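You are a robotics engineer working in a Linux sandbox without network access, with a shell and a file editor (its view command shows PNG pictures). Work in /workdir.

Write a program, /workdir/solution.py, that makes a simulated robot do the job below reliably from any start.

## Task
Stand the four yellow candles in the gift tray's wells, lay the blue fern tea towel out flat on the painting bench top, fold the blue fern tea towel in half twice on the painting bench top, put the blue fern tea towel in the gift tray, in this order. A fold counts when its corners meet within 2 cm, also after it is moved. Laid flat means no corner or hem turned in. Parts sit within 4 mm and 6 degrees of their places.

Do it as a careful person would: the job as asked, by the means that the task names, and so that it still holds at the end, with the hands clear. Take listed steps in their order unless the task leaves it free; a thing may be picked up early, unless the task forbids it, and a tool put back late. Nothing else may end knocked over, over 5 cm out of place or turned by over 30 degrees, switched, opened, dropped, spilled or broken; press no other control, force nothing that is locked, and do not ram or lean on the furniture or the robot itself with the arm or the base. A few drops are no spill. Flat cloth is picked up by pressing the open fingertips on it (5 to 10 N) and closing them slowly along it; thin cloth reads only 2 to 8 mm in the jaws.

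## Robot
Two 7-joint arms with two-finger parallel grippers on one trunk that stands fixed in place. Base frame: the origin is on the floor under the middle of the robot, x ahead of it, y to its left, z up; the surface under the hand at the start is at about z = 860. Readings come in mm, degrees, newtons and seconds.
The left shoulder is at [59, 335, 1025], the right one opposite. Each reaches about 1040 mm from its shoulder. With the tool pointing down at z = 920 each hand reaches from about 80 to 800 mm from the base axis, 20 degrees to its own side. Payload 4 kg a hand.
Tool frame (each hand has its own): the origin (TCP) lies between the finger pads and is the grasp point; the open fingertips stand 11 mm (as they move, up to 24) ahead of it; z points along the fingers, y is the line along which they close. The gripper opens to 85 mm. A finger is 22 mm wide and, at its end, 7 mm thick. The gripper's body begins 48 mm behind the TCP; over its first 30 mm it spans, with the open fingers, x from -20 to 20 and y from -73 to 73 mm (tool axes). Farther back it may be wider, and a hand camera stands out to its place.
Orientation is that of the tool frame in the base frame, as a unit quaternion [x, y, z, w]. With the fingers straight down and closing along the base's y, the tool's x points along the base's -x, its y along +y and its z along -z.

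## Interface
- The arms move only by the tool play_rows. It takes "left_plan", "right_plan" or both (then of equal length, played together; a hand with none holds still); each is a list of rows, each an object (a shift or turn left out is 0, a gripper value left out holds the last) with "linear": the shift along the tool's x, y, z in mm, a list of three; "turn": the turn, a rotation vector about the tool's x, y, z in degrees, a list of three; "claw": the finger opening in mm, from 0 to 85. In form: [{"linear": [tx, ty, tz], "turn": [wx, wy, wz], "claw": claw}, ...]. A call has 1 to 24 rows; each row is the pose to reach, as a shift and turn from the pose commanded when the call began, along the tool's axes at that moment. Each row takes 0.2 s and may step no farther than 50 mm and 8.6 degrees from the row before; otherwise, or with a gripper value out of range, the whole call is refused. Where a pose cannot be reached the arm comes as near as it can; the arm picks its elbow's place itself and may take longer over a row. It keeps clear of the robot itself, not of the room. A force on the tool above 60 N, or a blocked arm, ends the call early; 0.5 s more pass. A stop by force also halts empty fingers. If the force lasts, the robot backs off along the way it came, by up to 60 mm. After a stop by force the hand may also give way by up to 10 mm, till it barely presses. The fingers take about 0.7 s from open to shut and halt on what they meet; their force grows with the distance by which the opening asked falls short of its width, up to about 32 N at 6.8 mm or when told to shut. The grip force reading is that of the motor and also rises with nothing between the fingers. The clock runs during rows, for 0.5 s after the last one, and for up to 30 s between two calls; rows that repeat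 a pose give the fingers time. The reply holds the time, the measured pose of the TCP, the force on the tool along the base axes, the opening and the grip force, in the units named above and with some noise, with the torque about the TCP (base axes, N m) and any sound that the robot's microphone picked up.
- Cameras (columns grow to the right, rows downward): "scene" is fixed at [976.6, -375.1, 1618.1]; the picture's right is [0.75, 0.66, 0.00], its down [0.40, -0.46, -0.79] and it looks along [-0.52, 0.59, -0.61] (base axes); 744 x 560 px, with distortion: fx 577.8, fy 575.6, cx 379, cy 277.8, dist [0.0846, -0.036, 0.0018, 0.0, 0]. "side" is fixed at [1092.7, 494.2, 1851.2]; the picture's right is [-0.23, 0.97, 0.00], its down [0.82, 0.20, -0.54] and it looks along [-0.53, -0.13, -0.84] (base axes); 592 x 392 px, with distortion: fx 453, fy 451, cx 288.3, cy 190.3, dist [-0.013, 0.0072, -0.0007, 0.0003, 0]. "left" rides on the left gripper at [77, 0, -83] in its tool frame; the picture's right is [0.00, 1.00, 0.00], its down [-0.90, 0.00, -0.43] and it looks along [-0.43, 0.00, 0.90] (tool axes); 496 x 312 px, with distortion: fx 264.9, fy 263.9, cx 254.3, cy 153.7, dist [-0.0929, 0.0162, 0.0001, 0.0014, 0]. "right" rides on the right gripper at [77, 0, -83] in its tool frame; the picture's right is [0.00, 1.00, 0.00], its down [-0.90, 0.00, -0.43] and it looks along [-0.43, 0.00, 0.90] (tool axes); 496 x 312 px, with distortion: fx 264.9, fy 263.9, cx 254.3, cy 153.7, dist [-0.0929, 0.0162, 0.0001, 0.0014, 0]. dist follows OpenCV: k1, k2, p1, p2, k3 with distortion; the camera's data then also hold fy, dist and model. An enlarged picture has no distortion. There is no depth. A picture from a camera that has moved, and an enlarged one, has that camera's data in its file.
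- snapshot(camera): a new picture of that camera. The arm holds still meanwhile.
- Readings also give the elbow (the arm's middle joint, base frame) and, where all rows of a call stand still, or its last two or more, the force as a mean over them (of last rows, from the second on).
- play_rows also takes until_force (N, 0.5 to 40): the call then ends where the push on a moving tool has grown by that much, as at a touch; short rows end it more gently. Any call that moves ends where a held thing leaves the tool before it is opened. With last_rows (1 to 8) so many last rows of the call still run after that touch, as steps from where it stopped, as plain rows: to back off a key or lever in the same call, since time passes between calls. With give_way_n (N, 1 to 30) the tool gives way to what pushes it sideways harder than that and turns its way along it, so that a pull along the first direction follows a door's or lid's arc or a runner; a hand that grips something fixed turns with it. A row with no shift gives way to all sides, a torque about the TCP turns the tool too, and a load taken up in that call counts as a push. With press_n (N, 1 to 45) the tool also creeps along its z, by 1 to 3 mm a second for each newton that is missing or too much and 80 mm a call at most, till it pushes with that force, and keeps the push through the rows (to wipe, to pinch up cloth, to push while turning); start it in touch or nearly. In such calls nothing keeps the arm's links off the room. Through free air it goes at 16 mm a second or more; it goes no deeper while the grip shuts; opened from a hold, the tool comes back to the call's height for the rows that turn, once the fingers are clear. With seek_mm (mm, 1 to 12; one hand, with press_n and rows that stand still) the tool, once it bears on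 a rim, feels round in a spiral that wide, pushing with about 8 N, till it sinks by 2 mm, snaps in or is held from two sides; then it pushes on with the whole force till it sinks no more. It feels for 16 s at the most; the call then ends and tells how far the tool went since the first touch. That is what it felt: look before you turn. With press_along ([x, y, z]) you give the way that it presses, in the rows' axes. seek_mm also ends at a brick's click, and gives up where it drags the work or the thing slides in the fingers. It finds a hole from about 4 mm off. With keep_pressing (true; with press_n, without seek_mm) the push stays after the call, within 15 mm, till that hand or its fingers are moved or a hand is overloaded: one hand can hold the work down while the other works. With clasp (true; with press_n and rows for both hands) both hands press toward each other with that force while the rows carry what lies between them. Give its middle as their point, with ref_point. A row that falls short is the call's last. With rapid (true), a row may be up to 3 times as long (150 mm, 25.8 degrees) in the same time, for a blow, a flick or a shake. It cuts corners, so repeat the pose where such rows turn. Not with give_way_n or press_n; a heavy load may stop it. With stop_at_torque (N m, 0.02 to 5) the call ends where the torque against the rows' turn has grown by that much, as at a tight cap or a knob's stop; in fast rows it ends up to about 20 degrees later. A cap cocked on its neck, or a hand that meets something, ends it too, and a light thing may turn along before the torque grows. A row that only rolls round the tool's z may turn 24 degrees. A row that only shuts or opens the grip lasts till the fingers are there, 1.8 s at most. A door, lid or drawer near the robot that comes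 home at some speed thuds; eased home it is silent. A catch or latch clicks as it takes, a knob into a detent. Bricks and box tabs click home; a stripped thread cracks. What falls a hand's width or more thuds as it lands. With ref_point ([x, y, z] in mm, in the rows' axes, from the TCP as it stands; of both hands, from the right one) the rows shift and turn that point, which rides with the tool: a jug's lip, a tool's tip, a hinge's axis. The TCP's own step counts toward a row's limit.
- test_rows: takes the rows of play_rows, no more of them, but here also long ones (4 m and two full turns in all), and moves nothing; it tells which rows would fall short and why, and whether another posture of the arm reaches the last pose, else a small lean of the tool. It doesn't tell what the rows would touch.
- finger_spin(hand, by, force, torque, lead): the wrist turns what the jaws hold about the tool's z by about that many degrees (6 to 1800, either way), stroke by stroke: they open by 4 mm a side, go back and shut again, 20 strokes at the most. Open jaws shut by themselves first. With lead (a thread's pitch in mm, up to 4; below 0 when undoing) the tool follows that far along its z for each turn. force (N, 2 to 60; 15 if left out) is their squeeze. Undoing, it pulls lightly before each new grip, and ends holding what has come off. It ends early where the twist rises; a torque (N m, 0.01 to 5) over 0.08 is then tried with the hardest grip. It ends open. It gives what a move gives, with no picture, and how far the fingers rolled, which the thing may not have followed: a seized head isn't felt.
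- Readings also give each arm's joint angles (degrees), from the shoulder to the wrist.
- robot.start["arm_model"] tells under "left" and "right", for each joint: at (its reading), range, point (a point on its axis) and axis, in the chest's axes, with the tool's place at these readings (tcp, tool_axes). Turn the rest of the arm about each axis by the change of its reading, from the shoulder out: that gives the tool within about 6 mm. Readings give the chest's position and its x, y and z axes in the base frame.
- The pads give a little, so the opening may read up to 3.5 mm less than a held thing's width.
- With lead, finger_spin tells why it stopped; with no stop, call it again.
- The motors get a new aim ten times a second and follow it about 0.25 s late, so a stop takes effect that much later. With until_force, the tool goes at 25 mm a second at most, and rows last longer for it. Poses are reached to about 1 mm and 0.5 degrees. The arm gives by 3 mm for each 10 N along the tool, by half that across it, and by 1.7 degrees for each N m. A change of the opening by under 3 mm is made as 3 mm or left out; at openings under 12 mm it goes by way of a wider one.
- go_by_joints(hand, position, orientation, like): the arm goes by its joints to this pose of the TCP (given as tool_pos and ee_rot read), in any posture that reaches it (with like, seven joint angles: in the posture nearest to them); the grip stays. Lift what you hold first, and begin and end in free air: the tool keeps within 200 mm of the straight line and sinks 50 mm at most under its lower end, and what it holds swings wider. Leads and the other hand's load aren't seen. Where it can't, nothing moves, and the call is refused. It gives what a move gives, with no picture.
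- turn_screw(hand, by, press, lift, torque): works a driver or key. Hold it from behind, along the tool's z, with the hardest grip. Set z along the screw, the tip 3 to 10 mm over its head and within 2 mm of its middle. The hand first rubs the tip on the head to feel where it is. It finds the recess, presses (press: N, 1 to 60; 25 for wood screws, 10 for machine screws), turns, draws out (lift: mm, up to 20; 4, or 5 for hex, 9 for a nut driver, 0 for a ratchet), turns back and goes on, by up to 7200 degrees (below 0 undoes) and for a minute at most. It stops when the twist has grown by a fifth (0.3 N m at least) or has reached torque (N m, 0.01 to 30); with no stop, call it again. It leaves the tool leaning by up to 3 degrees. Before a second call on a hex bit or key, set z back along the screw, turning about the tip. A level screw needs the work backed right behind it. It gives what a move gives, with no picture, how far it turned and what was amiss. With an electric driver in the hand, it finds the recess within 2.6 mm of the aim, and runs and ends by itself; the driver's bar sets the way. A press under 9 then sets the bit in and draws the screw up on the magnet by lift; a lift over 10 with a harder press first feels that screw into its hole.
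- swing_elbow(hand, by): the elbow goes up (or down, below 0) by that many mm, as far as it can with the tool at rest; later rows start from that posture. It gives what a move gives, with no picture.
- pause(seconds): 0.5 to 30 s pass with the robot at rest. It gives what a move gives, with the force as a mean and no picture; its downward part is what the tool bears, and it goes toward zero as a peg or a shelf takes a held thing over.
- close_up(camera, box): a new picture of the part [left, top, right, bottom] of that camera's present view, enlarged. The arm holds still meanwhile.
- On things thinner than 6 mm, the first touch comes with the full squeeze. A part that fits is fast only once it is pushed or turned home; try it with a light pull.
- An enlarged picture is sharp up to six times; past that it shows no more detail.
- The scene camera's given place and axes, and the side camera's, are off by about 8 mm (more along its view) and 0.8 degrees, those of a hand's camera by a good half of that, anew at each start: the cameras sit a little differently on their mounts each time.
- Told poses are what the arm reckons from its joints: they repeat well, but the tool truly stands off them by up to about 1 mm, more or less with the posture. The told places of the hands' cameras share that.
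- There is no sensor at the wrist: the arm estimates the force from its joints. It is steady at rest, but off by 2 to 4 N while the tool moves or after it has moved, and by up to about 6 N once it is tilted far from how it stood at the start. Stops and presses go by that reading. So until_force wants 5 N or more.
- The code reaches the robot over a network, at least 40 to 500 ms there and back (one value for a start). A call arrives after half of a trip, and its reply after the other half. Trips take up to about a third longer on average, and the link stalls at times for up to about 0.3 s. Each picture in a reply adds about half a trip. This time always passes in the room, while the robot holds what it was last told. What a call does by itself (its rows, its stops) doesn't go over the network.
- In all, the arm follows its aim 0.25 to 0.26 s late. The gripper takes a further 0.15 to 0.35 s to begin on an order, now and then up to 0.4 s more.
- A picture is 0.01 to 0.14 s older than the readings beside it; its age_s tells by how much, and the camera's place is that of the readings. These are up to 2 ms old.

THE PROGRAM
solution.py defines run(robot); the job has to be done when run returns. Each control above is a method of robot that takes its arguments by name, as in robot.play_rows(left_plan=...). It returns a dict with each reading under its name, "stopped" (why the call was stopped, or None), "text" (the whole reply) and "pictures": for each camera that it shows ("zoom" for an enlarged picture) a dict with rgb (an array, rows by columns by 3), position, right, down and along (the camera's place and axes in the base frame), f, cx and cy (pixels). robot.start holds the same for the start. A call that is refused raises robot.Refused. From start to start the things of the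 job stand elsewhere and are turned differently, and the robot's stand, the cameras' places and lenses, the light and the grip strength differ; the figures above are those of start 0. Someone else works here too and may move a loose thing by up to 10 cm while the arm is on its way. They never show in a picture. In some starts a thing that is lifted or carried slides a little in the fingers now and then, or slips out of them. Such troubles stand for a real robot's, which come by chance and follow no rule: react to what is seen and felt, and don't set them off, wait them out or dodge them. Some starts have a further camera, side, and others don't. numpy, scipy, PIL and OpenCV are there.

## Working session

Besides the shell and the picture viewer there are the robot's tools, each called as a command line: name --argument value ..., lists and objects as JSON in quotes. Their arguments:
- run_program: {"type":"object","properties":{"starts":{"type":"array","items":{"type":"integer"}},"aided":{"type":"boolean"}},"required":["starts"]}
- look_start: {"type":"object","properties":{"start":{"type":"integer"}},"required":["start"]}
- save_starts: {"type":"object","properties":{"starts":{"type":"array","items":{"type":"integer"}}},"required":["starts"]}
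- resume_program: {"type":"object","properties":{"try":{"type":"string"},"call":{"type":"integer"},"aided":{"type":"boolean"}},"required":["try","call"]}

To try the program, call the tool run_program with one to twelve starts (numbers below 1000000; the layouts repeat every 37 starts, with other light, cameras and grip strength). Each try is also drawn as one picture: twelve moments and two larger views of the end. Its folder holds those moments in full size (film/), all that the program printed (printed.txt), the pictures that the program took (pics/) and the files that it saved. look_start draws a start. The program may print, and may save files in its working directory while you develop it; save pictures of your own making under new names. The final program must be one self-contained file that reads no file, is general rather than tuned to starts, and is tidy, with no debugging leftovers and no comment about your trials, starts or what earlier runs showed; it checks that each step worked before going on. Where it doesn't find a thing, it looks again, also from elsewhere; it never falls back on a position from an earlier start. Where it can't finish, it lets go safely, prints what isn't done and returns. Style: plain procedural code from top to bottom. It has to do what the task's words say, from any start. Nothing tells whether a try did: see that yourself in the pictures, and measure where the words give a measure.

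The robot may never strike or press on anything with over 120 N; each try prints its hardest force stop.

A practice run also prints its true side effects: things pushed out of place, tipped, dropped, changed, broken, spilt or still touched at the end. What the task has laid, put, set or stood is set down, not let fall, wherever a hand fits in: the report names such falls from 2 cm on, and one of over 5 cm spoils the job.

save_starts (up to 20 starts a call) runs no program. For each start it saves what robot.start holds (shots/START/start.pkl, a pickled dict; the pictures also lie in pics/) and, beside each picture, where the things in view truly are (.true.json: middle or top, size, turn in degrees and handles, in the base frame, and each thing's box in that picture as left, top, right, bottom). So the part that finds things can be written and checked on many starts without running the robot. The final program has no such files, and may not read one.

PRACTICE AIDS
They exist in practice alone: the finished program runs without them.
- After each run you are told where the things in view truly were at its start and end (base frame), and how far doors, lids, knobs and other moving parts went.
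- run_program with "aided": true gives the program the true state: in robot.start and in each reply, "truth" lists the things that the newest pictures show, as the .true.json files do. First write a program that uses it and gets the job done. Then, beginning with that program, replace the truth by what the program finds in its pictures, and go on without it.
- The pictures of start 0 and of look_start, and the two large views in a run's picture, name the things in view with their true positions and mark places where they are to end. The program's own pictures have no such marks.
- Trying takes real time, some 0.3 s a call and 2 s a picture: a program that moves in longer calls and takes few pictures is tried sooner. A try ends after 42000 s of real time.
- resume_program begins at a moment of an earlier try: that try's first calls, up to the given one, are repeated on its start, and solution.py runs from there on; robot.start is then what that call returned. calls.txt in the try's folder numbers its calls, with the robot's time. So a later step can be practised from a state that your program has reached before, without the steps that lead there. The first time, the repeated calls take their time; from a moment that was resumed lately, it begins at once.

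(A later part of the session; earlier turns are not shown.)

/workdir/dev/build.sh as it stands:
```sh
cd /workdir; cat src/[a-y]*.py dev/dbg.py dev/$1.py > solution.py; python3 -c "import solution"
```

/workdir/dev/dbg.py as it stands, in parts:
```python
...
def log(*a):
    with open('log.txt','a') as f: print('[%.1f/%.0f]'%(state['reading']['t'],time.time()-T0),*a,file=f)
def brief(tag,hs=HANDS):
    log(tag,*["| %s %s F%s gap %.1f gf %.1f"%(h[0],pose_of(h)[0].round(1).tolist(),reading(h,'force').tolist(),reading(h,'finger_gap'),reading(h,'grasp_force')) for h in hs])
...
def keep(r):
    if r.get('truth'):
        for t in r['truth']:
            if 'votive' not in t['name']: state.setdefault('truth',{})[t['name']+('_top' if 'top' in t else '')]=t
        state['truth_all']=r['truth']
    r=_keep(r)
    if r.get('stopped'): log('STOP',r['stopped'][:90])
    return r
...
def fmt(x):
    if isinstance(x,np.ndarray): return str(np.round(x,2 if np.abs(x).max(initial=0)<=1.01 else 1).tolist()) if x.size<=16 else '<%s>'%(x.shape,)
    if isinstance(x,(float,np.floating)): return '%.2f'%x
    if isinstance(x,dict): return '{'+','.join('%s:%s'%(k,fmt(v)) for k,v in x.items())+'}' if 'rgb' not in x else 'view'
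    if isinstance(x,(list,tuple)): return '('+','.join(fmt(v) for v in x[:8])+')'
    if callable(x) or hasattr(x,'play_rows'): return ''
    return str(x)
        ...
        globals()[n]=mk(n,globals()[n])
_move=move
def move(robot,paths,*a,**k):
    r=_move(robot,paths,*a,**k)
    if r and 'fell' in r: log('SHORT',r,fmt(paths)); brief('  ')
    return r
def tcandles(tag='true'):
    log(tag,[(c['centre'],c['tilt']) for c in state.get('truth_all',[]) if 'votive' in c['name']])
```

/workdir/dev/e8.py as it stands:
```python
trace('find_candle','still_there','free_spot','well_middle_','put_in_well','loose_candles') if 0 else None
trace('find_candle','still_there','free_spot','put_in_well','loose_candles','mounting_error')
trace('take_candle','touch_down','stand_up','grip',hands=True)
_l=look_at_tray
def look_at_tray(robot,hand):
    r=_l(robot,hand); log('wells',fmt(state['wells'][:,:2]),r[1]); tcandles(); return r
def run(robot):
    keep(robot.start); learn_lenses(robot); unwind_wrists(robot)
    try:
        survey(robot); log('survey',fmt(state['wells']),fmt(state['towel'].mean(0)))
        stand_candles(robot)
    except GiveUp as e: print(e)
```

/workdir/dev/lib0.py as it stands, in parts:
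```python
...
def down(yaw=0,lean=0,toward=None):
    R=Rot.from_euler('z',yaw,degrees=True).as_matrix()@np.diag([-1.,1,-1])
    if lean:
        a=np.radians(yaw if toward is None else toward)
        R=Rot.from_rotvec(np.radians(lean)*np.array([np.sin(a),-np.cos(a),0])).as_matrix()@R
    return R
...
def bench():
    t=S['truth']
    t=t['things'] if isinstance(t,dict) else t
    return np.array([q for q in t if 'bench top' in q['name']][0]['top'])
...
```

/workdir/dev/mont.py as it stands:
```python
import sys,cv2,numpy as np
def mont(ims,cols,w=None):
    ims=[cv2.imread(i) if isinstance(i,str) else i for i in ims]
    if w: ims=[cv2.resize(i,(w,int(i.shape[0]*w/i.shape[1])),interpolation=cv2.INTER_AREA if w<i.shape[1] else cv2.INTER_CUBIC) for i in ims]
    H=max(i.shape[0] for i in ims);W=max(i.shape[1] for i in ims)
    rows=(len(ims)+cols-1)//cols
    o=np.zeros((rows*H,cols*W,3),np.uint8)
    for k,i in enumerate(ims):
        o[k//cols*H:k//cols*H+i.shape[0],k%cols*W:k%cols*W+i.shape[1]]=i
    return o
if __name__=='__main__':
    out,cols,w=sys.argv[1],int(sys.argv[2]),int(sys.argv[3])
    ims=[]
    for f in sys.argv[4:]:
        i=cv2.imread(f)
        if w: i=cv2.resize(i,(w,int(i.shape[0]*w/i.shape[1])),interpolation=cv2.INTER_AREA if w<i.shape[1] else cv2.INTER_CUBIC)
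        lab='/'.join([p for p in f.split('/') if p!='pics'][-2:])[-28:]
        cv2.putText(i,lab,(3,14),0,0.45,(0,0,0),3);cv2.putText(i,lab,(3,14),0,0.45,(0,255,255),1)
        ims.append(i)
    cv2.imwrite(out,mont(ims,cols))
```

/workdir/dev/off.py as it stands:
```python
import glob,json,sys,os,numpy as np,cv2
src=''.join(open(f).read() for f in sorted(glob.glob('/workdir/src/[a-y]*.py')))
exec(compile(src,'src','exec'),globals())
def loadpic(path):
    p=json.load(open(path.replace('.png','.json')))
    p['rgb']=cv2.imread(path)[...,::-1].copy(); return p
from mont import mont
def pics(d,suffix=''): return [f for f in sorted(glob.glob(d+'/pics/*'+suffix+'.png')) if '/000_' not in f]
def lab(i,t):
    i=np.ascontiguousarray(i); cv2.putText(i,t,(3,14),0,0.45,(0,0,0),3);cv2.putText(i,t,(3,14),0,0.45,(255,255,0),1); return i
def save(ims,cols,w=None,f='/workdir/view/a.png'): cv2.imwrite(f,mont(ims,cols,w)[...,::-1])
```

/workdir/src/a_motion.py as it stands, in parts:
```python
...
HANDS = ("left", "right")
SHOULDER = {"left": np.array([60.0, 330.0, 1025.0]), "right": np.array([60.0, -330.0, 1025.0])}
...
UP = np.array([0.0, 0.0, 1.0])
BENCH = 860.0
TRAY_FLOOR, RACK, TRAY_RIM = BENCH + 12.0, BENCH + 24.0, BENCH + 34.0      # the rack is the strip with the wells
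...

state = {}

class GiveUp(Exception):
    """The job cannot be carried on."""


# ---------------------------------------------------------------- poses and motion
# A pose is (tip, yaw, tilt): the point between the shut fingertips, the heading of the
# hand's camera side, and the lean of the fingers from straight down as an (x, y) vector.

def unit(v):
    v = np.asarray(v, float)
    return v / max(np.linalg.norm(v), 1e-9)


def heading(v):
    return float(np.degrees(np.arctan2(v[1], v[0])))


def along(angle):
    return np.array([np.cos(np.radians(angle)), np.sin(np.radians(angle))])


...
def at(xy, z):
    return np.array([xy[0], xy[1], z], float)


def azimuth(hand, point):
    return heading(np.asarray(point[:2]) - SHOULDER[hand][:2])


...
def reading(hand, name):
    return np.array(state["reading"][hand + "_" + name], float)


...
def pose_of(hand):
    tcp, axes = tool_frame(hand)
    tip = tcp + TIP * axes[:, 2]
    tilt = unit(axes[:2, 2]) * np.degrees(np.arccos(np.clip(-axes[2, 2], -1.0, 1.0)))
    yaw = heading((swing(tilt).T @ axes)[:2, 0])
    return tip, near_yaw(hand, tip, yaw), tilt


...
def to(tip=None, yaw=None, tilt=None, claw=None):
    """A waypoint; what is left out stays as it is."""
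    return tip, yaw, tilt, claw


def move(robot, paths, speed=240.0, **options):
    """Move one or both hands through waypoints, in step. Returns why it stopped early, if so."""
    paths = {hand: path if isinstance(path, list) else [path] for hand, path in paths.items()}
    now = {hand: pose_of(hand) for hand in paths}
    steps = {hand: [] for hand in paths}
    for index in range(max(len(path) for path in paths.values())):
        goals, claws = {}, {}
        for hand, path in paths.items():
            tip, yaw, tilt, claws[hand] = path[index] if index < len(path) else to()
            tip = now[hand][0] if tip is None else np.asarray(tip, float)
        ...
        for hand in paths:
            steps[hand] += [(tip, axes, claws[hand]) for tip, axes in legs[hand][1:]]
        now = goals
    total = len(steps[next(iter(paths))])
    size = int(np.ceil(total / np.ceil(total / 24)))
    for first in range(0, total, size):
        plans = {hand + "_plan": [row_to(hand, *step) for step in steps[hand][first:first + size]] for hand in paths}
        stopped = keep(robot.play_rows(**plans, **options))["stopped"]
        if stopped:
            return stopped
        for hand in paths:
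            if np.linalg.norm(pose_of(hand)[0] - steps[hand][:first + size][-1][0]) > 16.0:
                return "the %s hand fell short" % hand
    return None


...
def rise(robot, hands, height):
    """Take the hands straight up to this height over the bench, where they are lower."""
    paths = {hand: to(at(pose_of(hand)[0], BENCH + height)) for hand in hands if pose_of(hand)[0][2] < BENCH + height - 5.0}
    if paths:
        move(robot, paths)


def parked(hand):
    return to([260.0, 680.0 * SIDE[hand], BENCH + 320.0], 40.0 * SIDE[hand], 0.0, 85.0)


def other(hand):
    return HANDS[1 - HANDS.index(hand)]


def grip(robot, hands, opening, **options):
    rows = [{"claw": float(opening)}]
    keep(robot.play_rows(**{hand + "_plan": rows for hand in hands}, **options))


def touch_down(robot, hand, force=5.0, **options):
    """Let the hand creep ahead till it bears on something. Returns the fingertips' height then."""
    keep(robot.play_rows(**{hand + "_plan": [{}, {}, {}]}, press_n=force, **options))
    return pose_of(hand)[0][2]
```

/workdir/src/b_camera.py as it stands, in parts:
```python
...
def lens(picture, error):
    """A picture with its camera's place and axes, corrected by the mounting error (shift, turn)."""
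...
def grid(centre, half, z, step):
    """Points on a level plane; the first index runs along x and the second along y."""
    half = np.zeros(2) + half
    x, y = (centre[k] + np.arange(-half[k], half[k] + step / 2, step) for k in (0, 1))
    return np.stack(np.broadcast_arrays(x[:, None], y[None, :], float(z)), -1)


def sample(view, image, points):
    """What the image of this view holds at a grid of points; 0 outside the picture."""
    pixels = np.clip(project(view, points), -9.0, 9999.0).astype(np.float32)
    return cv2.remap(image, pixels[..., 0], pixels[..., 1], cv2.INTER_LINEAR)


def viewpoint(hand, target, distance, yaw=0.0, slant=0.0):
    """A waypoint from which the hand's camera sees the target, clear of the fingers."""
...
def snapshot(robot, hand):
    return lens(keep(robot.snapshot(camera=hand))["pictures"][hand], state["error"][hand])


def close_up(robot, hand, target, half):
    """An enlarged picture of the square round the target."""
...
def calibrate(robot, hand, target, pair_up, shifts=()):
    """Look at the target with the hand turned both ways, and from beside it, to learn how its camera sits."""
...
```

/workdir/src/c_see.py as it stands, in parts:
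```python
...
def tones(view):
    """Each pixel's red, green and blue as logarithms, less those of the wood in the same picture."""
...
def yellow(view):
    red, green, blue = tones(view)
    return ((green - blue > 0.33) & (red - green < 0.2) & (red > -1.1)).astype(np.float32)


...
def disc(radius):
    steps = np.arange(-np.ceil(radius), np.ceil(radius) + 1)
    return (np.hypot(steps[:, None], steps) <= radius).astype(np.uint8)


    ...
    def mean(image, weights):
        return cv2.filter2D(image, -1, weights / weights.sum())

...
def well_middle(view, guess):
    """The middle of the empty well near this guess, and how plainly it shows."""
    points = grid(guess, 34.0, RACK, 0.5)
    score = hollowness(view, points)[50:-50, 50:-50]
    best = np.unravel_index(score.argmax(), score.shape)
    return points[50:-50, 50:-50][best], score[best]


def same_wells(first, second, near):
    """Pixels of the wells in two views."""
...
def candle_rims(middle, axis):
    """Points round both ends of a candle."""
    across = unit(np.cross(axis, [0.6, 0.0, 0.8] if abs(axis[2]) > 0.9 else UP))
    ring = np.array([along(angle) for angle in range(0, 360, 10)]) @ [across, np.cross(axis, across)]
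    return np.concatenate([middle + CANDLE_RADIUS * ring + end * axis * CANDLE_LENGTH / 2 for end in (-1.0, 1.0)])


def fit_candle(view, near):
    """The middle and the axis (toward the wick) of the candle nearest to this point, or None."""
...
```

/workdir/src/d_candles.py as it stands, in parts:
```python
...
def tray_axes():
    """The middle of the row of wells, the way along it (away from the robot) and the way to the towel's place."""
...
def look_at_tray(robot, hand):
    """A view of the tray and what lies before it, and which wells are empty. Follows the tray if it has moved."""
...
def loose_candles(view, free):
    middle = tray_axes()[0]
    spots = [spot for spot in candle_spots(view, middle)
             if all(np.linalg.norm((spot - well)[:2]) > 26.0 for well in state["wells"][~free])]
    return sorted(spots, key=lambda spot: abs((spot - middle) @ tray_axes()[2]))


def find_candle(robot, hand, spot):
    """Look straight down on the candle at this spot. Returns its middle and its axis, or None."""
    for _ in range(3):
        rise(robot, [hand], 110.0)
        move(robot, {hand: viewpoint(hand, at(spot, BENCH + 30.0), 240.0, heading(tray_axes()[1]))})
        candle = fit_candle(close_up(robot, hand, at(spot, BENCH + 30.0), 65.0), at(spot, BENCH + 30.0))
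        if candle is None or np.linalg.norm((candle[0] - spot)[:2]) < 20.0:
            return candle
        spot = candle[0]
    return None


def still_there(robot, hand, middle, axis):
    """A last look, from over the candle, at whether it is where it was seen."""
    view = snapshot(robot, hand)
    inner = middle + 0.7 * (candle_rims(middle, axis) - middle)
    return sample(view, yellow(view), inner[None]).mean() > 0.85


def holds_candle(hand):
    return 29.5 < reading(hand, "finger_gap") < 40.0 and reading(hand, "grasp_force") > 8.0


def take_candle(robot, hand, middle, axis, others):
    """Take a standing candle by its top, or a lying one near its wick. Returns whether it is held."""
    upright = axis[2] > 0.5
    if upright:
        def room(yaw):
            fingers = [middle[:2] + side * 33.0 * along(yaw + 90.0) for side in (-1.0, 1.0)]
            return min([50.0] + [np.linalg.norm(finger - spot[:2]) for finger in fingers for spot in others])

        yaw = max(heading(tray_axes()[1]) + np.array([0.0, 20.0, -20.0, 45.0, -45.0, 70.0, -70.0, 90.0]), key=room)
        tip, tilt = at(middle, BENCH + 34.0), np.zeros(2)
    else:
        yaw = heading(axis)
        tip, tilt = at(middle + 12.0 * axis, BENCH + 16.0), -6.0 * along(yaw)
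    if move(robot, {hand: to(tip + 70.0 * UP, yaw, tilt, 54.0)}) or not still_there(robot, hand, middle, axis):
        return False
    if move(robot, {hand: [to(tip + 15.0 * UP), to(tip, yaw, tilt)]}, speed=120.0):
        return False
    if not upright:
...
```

View /workdir/runs/011_start2/film.png

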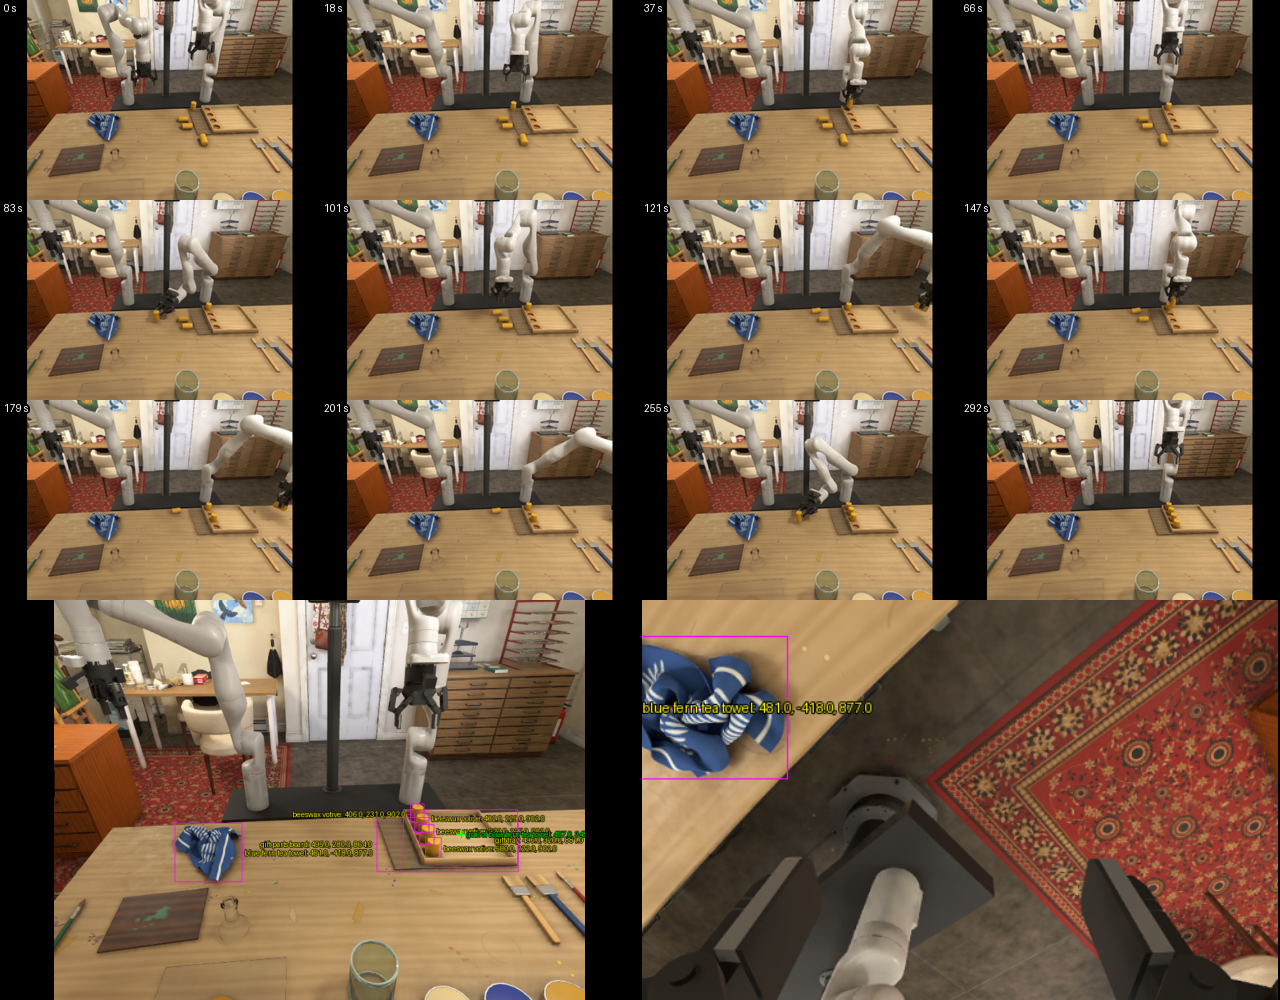

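```bash
cd /workdir
python3 - <<'E'
s=open('/workdir/src/a_motion.py').read()
s=s.replace('''    """The job cannot be carried on."""
''','''    """The job cannot be carried on."""


class Setback(Exception):
    """A step went wrong and has to be begun again."""
''')
s=s.replace('''"""Move one or both hands through waypoints, in step. Returns why it stopped early, if so."""''','''"""Move one or both hands through waypoints, in step. Returns whether a touch that was asked for ended it."""''')
s=s.replace('''        if stopped:
            return stopped
        for hand in paths:
            if np.linalg.norm(pose_of(hand)[0] - steps[hand][:first + size][-1][0]) > 16.0:
                return "the %s hand fell short" % hand
    return None
''','''        if stopped and "as was asked" in stopped:
            return True
        if stopped:
            raise Setback(stopped)
        for hand in paths:
            if np.linalg.norm(pose_of(hand)[0] - steps[hand][:first + size][-1][0]) > 16.0:
                raise Setback("the %s hand fell short" % hand)
    return False
''')
i=s.index('def touch_down')
s=s[:i]+'''def touch_down(robot, hand, lowest):
    """Lower the hand gently till it, or what it holds, bears on something. Returns the fingertips' height."""
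    move(robot, {hand: to(at(pose_of(hand)[0], lowest))}, speed=13.0, until_force=6.5)
    return pose_of(hand)[0][2]

'''
open('/workdir/src/a_motion.py','w').write(s)
s=open('/workdir/src/d_candles.py').read()
i=s.index('def find_candle')
s=s[:i]+'''def find_candle(robot, hand, spot):
    """Look straight down on the candle at this spot. Returns its middle and its axis."""
    for _ in range(3):
        spot = at(spot, BENCH + 30.0)
        rise(robot, [hand], 110.0)
        move(robot, {hand: viewpoint(hand, spot, 240.0, heading(tray_axes()[1]))})
        candle = fit_candle(close_up(robot, hand, spot, 65.0), spot)
        if candle is None:
            break
        if np.linalg.norm((candle[0] - spot)[:2]) < 20.0:
            return candle
        spot = candle[0]
    raise Setback("no candle shows there")


def holds_candle(hand):
    return 29.5 < reading(hand, "finger_gap") < 40.0 and reading(hand, "grasp_force") > 8.0


def take_candle(robot, hand, middle, axis, others, floor=BENCH + 8.0):
    """Take a candle that stands on this floor by its top, or a lying one near its wick."""
    upright = axis[2] > 0.5
    if upright:
        def room(yaw):
            fingers = [middle[:2] + side * 33.0 * along(yaw + 90.0) for side in (-1.0, 1.0)]
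            return min([42.0] + [np.linalg.norm(finger - spot[:2]) for finger in fingers for spot in others])

        yaw = max(heading(tray_axes()[1]) + np.array([0.0, 20.0, -20.0, 45.0, -45.0, 70.0, -70.0, 90.0]), key=room)
        tip, tilt = at(middle, floor + 26.0), np.zeros(2)
    else:
        yaw = heading(axis)
        tip, tilt = at(middle + 12.0 * axis, BENCH + 18.0), -6.0 * along(yaw)
    move(robot, {hand: to(at(tip, BENCH + 100.0), yaw, tilt, 54.0)})
    view = snapshot(robot, hand)
    if sample(view, yellow(view), middle + 0.7 * (candle_rims(middle, axis)[None] - middle)).mean() < 0.85:
        raise Setback("the candle has been moved")
    move(robot, {hand: to(tip, yaw, tilt)}, speed=100.0)
    if not upright:
        move(robot, {hand: to(at(tip, touch_down(robot, hand, BENCH - 2.0) + 3.0))})
    grip(robot, [hand], 26.0)
    if not holds_candle(hand):
        raise Setback("the candle was missed")


def free_spot(hand, others):
    """A bare place before the tray that the hand reaches both lying level and pointing down."""
    middle, row, across = tray_axes()
    tray = middle + 93.0 * across + grid((0.0, 0.0), 120.0, 0.0, 30.0).reshape(-1, 3) @ [row, across, UP]
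    things = np.concatenate([tray, state["towel"][::20], np.reshape(others, (-1, 3))])[:, :2]

    def worth(spot):
        lane = spot[:2] - np.arange(-20.0, 320.0, 20.0)[:, None] * along(azimuth(hand, spot))
        room = np.linalg.norm(lane[:, None] - things, axis=2).min()
        depth, distance = (spot - middle) @ row, (middle - spot) @ across
        margin = min(depth + 130.0, 290.0 - depth, distance - 80.0, 480.0 - distance - max(depth - 180.0, 0.0))
        return min(room, 2.0 * margin, 120.0) - 0.03 * abs(distance - 200.0)

    return max((at(SHOULDER[hand][:2] + reach * along(angle), BENCH) for reach in (590.0, 625.0, 660.0)
                for angle in np.arange(-80.0, 80.0, 2.0)), key=worth)


def stand_up(robot, hand, others):
    """Stand the lying candle that the hand holds on a bare part of the bench. Returns that place."""
    spot = free_spot(hand, others)
    yaw = azimuth(hand, spot)
    tip = at(spot[:2] + 16.0 * along(yaw), BENCH + 40.0)
    move(robot, {hand: [to(at(pose_of(hand)[0], BENCH + 90.0)), to(tip + 55.0 * UP, yaw, 0.0),
                        to(tip + 55.0 * UP, yaw, 82.0 * along(yaw)), to(tip + 20.0 * UP)]})
    touch_down(robot, hand, tip[2] - 6.0)
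    grip(robot, [hand], 52.0)
    move(robot, {hand: [to(pose_of(hand)[0] + 25.0 * UP, claw=70.0), to(tip + 100.0 * UP), to(tip + 130.0 * UP, yaw, 0.0)]})
    return spot


def put_in_well(robot, hand, well):
    """Stand the held candle in this well."""
    _, row, across = tray_axes()
    yaw = heading(row)
    move(robot, {hand: [to(at(pose_of(hand)[0], BENCH + 115.0)), to(at(well - 55.0 * row, BENCH + 115.0), yaw, 0.0)]})
    well, shows = well_middle(close_up(robot, hand, well, 45.0), well)
    if shows < 0.08:
        raise Setback("the well has been moved")

    def lower(ahead, aside):
        place, here = at(well + ahead * row + aside * across, RACK + 44.0), pose_of(hand)[0]
        height = max(here[2], place[2])
        move(robot, {hand: [to(at(here, height)), to(at(place, height)), to(place, yaw, 0.0)]}, speed=100.0)
        if not holds_candle(hand):
            raise Setback("the candle slipped out")
        return touch_down(robot, hand, TRAY_FLOOR + 18.0)

    if lower(0.0, 0.0) > TRAY_FLOOR + 31.0:
        # The rack beside the well tells how far the candle stands out from the fingers.
        rack = lower(0.0, 11.0)
        trials = [(0.0, 0.0), (2.5, 0.0), (-2.5, 0.0), (0.0, 2.2), (0.0, -2.2), (5.0, 0.0), (-5.0, 0.0), (7.5, 0.0), (-7.5, 0.0)]
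        if not any(lower(*trial) < rack - 7.0 for trial in trials):
            raise Setback("the candle does not go into its well")
    grip(robot, [hand], 48.0)


def put_candle_aside(robot, hand, others):
    """After a setback: set down what the hand still holds, and draw the hand away."""
    if holds_candle(hand):
        spot = free_spot(hand, others)
        move(robot, {hand: [to(at(pose_of(hand)[0], BENCH + 120.0)), to(at(spot, BENCH + 120.0), azimuth(hand, spot), 0.0),
                            to(at(spot, BENCH + 50.0))]})
        touch_down(robot, hand, BENCH)
    grip(robot, [hand], 54.0)
    rise(robot, [hand], 130.0)


def stand_candles(robot):
    middle = state["wells"].mean(0)
    state["tray side"] = unit(middle - state["towel"].mean(0))
    hand = state["tray hand"] = min(HANDS, key=lambda hand: np.linalg.norm(middle - SHOULDER[hand]))
    move(robot, {other(hand): parked(other(hand))})
    calibrate(robot, hand, middle, lambda a, b: same_wells(a, b, middle), shifts=(120.0, -120.0))
    failed = []
    for _ in range(20):
        view, free = look_at_tray(robot, hand)
        if not free.any():
            return
        spots = loose_candles(view, free)
        for shift in ((130.0, -220.0), (-60.0, -260.0), (60.0, 200.0), (250.0, 0.0)):
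            if not spots:
                move(robot, {hand: viewpoint(hand, tray_axes()[0] + np.array(shift) @ tray_axes()[1:], 480.0)})
                spots = loose_candles(snapshot(robot, hand), free)
        if not spots:
            break
        spot = min(spots, key=lambda spot: sum(np.linalg.norm(spot - place) < 25.0 for place in failed))
        others = [place for place in spots if place is not spot] + list(state["wells"][~free])
        try:
            middle, axis = find_candle(robot, hand, spot)
            take_candle(robot, hand, middle, axis, others)
            if axis[2] < 0.5:
                middle, axis = find_candle(robot, hand, stand_up(robot, hand, others))
                if axis[2] < 0.5:
                    raise Setback("the candle did not stay standing")
                take_candle(robot, hand, middle, axis, others, BENCH)
            put_in_well(robot, hand, min(state["wells"][free], key=lambda well: np.linalg.norm(well - middle)))
        except Setback as setback:
            print("Beginning a candle again:", setback)
            failed.append(spot)
            put_candle_aside(robot, hand, others)
    raise GiveUp("%d of the wells stayed empty" % free.sum())

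'''
open('/workdir/src/d_candles.py','w').write(s)
s=open('/workdir/dev/dbg.py').read()
i=s.index('_move=move'); j=s.index('def tcandles')
s=s[:i]+'''_move=move
def move(robot,paths,*a,**k):
    try: return _move(robot,paths,*a,**k)
    except Setback as e:
        if 'fell' in str(e): log('SHORT',fmt(paths)); brief('  ')
        raise
_print=print
def print(*a,**k):
    if 'file' in k: return _print(*a,**k)
    log('PRINT',*[str(x)[:110] for x in a])
'''+s[j:]
s=s.replace("if r.get('stopped'): log","if r.get('stopped') and 'as was asked' not in r['stopped']: log")
open('/workdir/dev/dbg.py','w').write(s)
E
sed -i "1d; s/'still_there',//" dev/e8.py; sh dev/build.sh e8; grep -h "left the tool" runs/011*/calls.txt runs/011*/printed.txt | head -2; python3 dev/mont.py view/a.png 5 330 $(for d in runs/010*; do ls $d/pics/*_right.png | grep -v 000_ | sed -n 2p; done)
```

```text
(no output)
```

```bash
cd /workdir; cat > src/e_cloth.py <<'E'

# ---------------------------------------------------------------- seeing the towel

def towel_map(view, near, half, level=BENCH + 2.0):
    """The towel seen from straight above: the points of the map, where the cloth is, and where it is white."""
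    points = grid(near, half, level, STEP)
    red, _, blue = tones(view)
    cool, light = sample(view, blue - red, points), sample(view, red + 3.0, points) - 3.0
    dyed = cool > 0.7
    sure = cv2.morphologyEx((cool > 0.95).astype(np.uint8), cv2.MORPH_CLOSE, disc(8.0 / STEP))
    blobs = ndimage.label(sure)[0]
    sure = (sure > 0) & (blobs == np.bincount(blobs[sure > 0], minlength=1).argmax())
    rim = cv2.dilate(sure.astype(np.uint8), disc(2.5 / STEP)) > 0
    cloth = ndimage.binary_fill_holes(rim & dyed | rim & (cool > 0.3) & (light > -0.2) | sure & (cool > 0.3))
    return points, cloth, cloth & (cool < 1.0) & (light > -0.5)


def towel_corners(points, cloth, white):
    """Corners that lie clear on the bench, best first, each told by its square outline and the hem's stripe.

    A corner holds its place, the ways along its long and its short hem, and a score up to 1."""
    kinds = [kind.astype(np.float32) for kind in (cloth & ~white, white, ~cloth)]
    patches = [(0, 3.0, 11.0, 3.0, 24.0, 1.0), (1, STRIPE - 2.0, STRIPE + 2.0, 3.0, 26.0, 1.0),
               (0, STRIPE + 8.0, STRIPE + 20.0, 4.0, 26.0, 1.0), (2, -11.0, -3.0, -3.0, 24.0, 0.8), (2, -3.0, 34.0, -11.0, -3.0, 0.8)]
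    offsets = grid((0.0, 0.0), 50.0, 0.0, STEP)[..., :2]
    best, ways = np.zeros(cloth.shape, np.float32), np.zeros(cloth.shape + (2, 2))
    for angle in np.arange(0.0, 360.0, 10.0):
        for turn in (-90.0, 90.0):
            u, v = offsets @ along(angle), offsets @ along(angle + turn)
            score = 1.0
            for kind, u0, u1, v0, v1, weight in patches:
                patch = ((u >= u0) & (u <= u1) & (v >= v0) & (v <= v1)).astype(np.float32)
                score = score * (1.0 - weight + weight * cv2.filter2D(kinds[kind], -1, patch / patch.sum()))
            ways[score > best] = along(angle), along(angle + turn)
            best = np.maximum(best, score)
    corners = []
    while best.max() > 0.12 and len(corners) < 6:
        peak = np.unravel_index(best.argmax(), best.shape)
        corners.append({"place": points[peak][:2], "long": ways[peak][0], "short": ways[peak][1], "score": float(best[peak])})
        best[np.linalg.norm(points - points[peak], axis=2) < 32.0] = 0.0
    return corners

E
sed -i 's/^state = {}/TOWEL_LENGTH, TOWEL_WIDTH = 380.0, 250.0\nSTRIPE = 19.0       # from a short hem to the middle of its white stripe\nSTEP = 1.25         # of the towel'"'"'s map\n\nstate = {}/' src/a_motion.py
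cat > dev/c7.py <<'E'
from off import *
v=lens(loadpic('runs/009_start31/pics/026_right.png'),np.zeros(6))
p,c,w=towel_map(v,[480,60],(180,240))
im=sample(v,v['rgb'],p); o=np.stack([w*255,w*255,c*255],-1).astype(np.uint8)
for k in towel_corners(p,c,w): print({a:np.round(b,2) for a,b in k.items()})
for row in (70,120,170):
    r=c[row].astype(int)+w[row]; e=np.flatnonzero(np.diff(r))*STEP; print(e[:3]-e[0],e[-1]-e[-3:][::-1],e[-1]-e[0])
save([im,o],2,800)
E
python3 dev/c7.py
```

```text
{'place': array([345., 230.]), 'long': array([-0., -1.]), 'short': array([ 1., -0.]), 'score': np.float64(1.0)}
{'place': array([630. , -82.5]), 'long': array([0., 1.]), 'short': array([-1.,  0.]), 'score': np.float64(1.0)}
{'place': array([ 393.75, -137.5 ]), 'long': array([-0.34,  0.94]), 'short': array([0.94, 0.34]), 'score': np.float64(1.0)}
{'place': array([582.5, 265. ]), 'long': array([ 0.17, -0.98]), 'short': array([-0.98, -0.17]), 'score': np.float64(0.96)}
{'place': array([596.25, 235.  ]), 'long': array([-0.5 ,  0.87]), 'short': array([-0.87, -0.5 ]), 'score': np.float64(0.54)}
{'place': array([ 376.25, -105.  ]), 'long': array([ 0.5 , -0.87]), 'short': array([0.87, 0.5 ]), 'score': np.float64(0.47)}
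[  0.   72.5 105. ] [ 0.   16.25 23.75] 347.5
[ 0.   17.5  23.75] [ 0.   16.25 25.  ] 367.5
[ 0.  17.5 25. ] [ 0.   16.25 25.  ] 365.0
```

View /workdir/view/a.png

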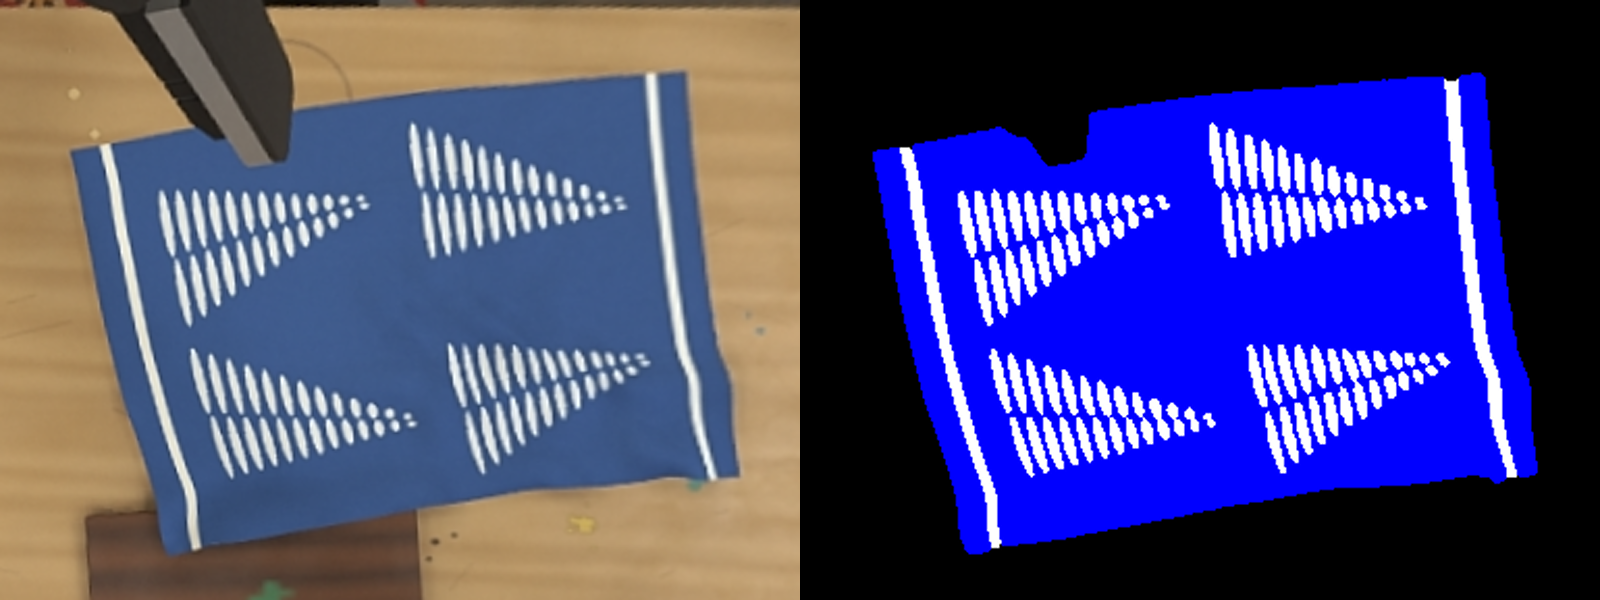

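```bash
cd /workdir; ls; wc -l src/*.py dev/*.py; cat dev/build.sh
```

```text
dev
pics
runs
shots
solution.py
src
start0
view
  236 src/a_motion.py
  139 src/b_camera.py
  158 src/c_see.py
  209 src/d_candles.py
   42 src/e_cloth.py
   23 dev/c1.py
   14 dev/c2.py
   12 dev/c3.py
   17 dev/c4.py
   24 dev/c5.py
   19 dev/c6.py
    8 dev/c7.py
   62 dev/dbg.py
   21 dev/e1.py
   16 dev/e2.py
   31 dev/e3.py
   18 dev/e4.py
   79 dev/e5.py
   91 dev/e6.py
   27 dev/e7.py
   11 dev/e8.py
   22 dev/geo.py
    8 dev/k1.py
  103 dev/lib0.py
   20 dev/mont.py
   11 dev/off.py
   12 dev/summ.py
   18 dev/summ2.py
   14 dev/v1.py
 1465 total
cd /workdir; cat src/[a-y]*.py dev/dbg.py dev/$1.py > solution.py; python3 -c "import solution"
```

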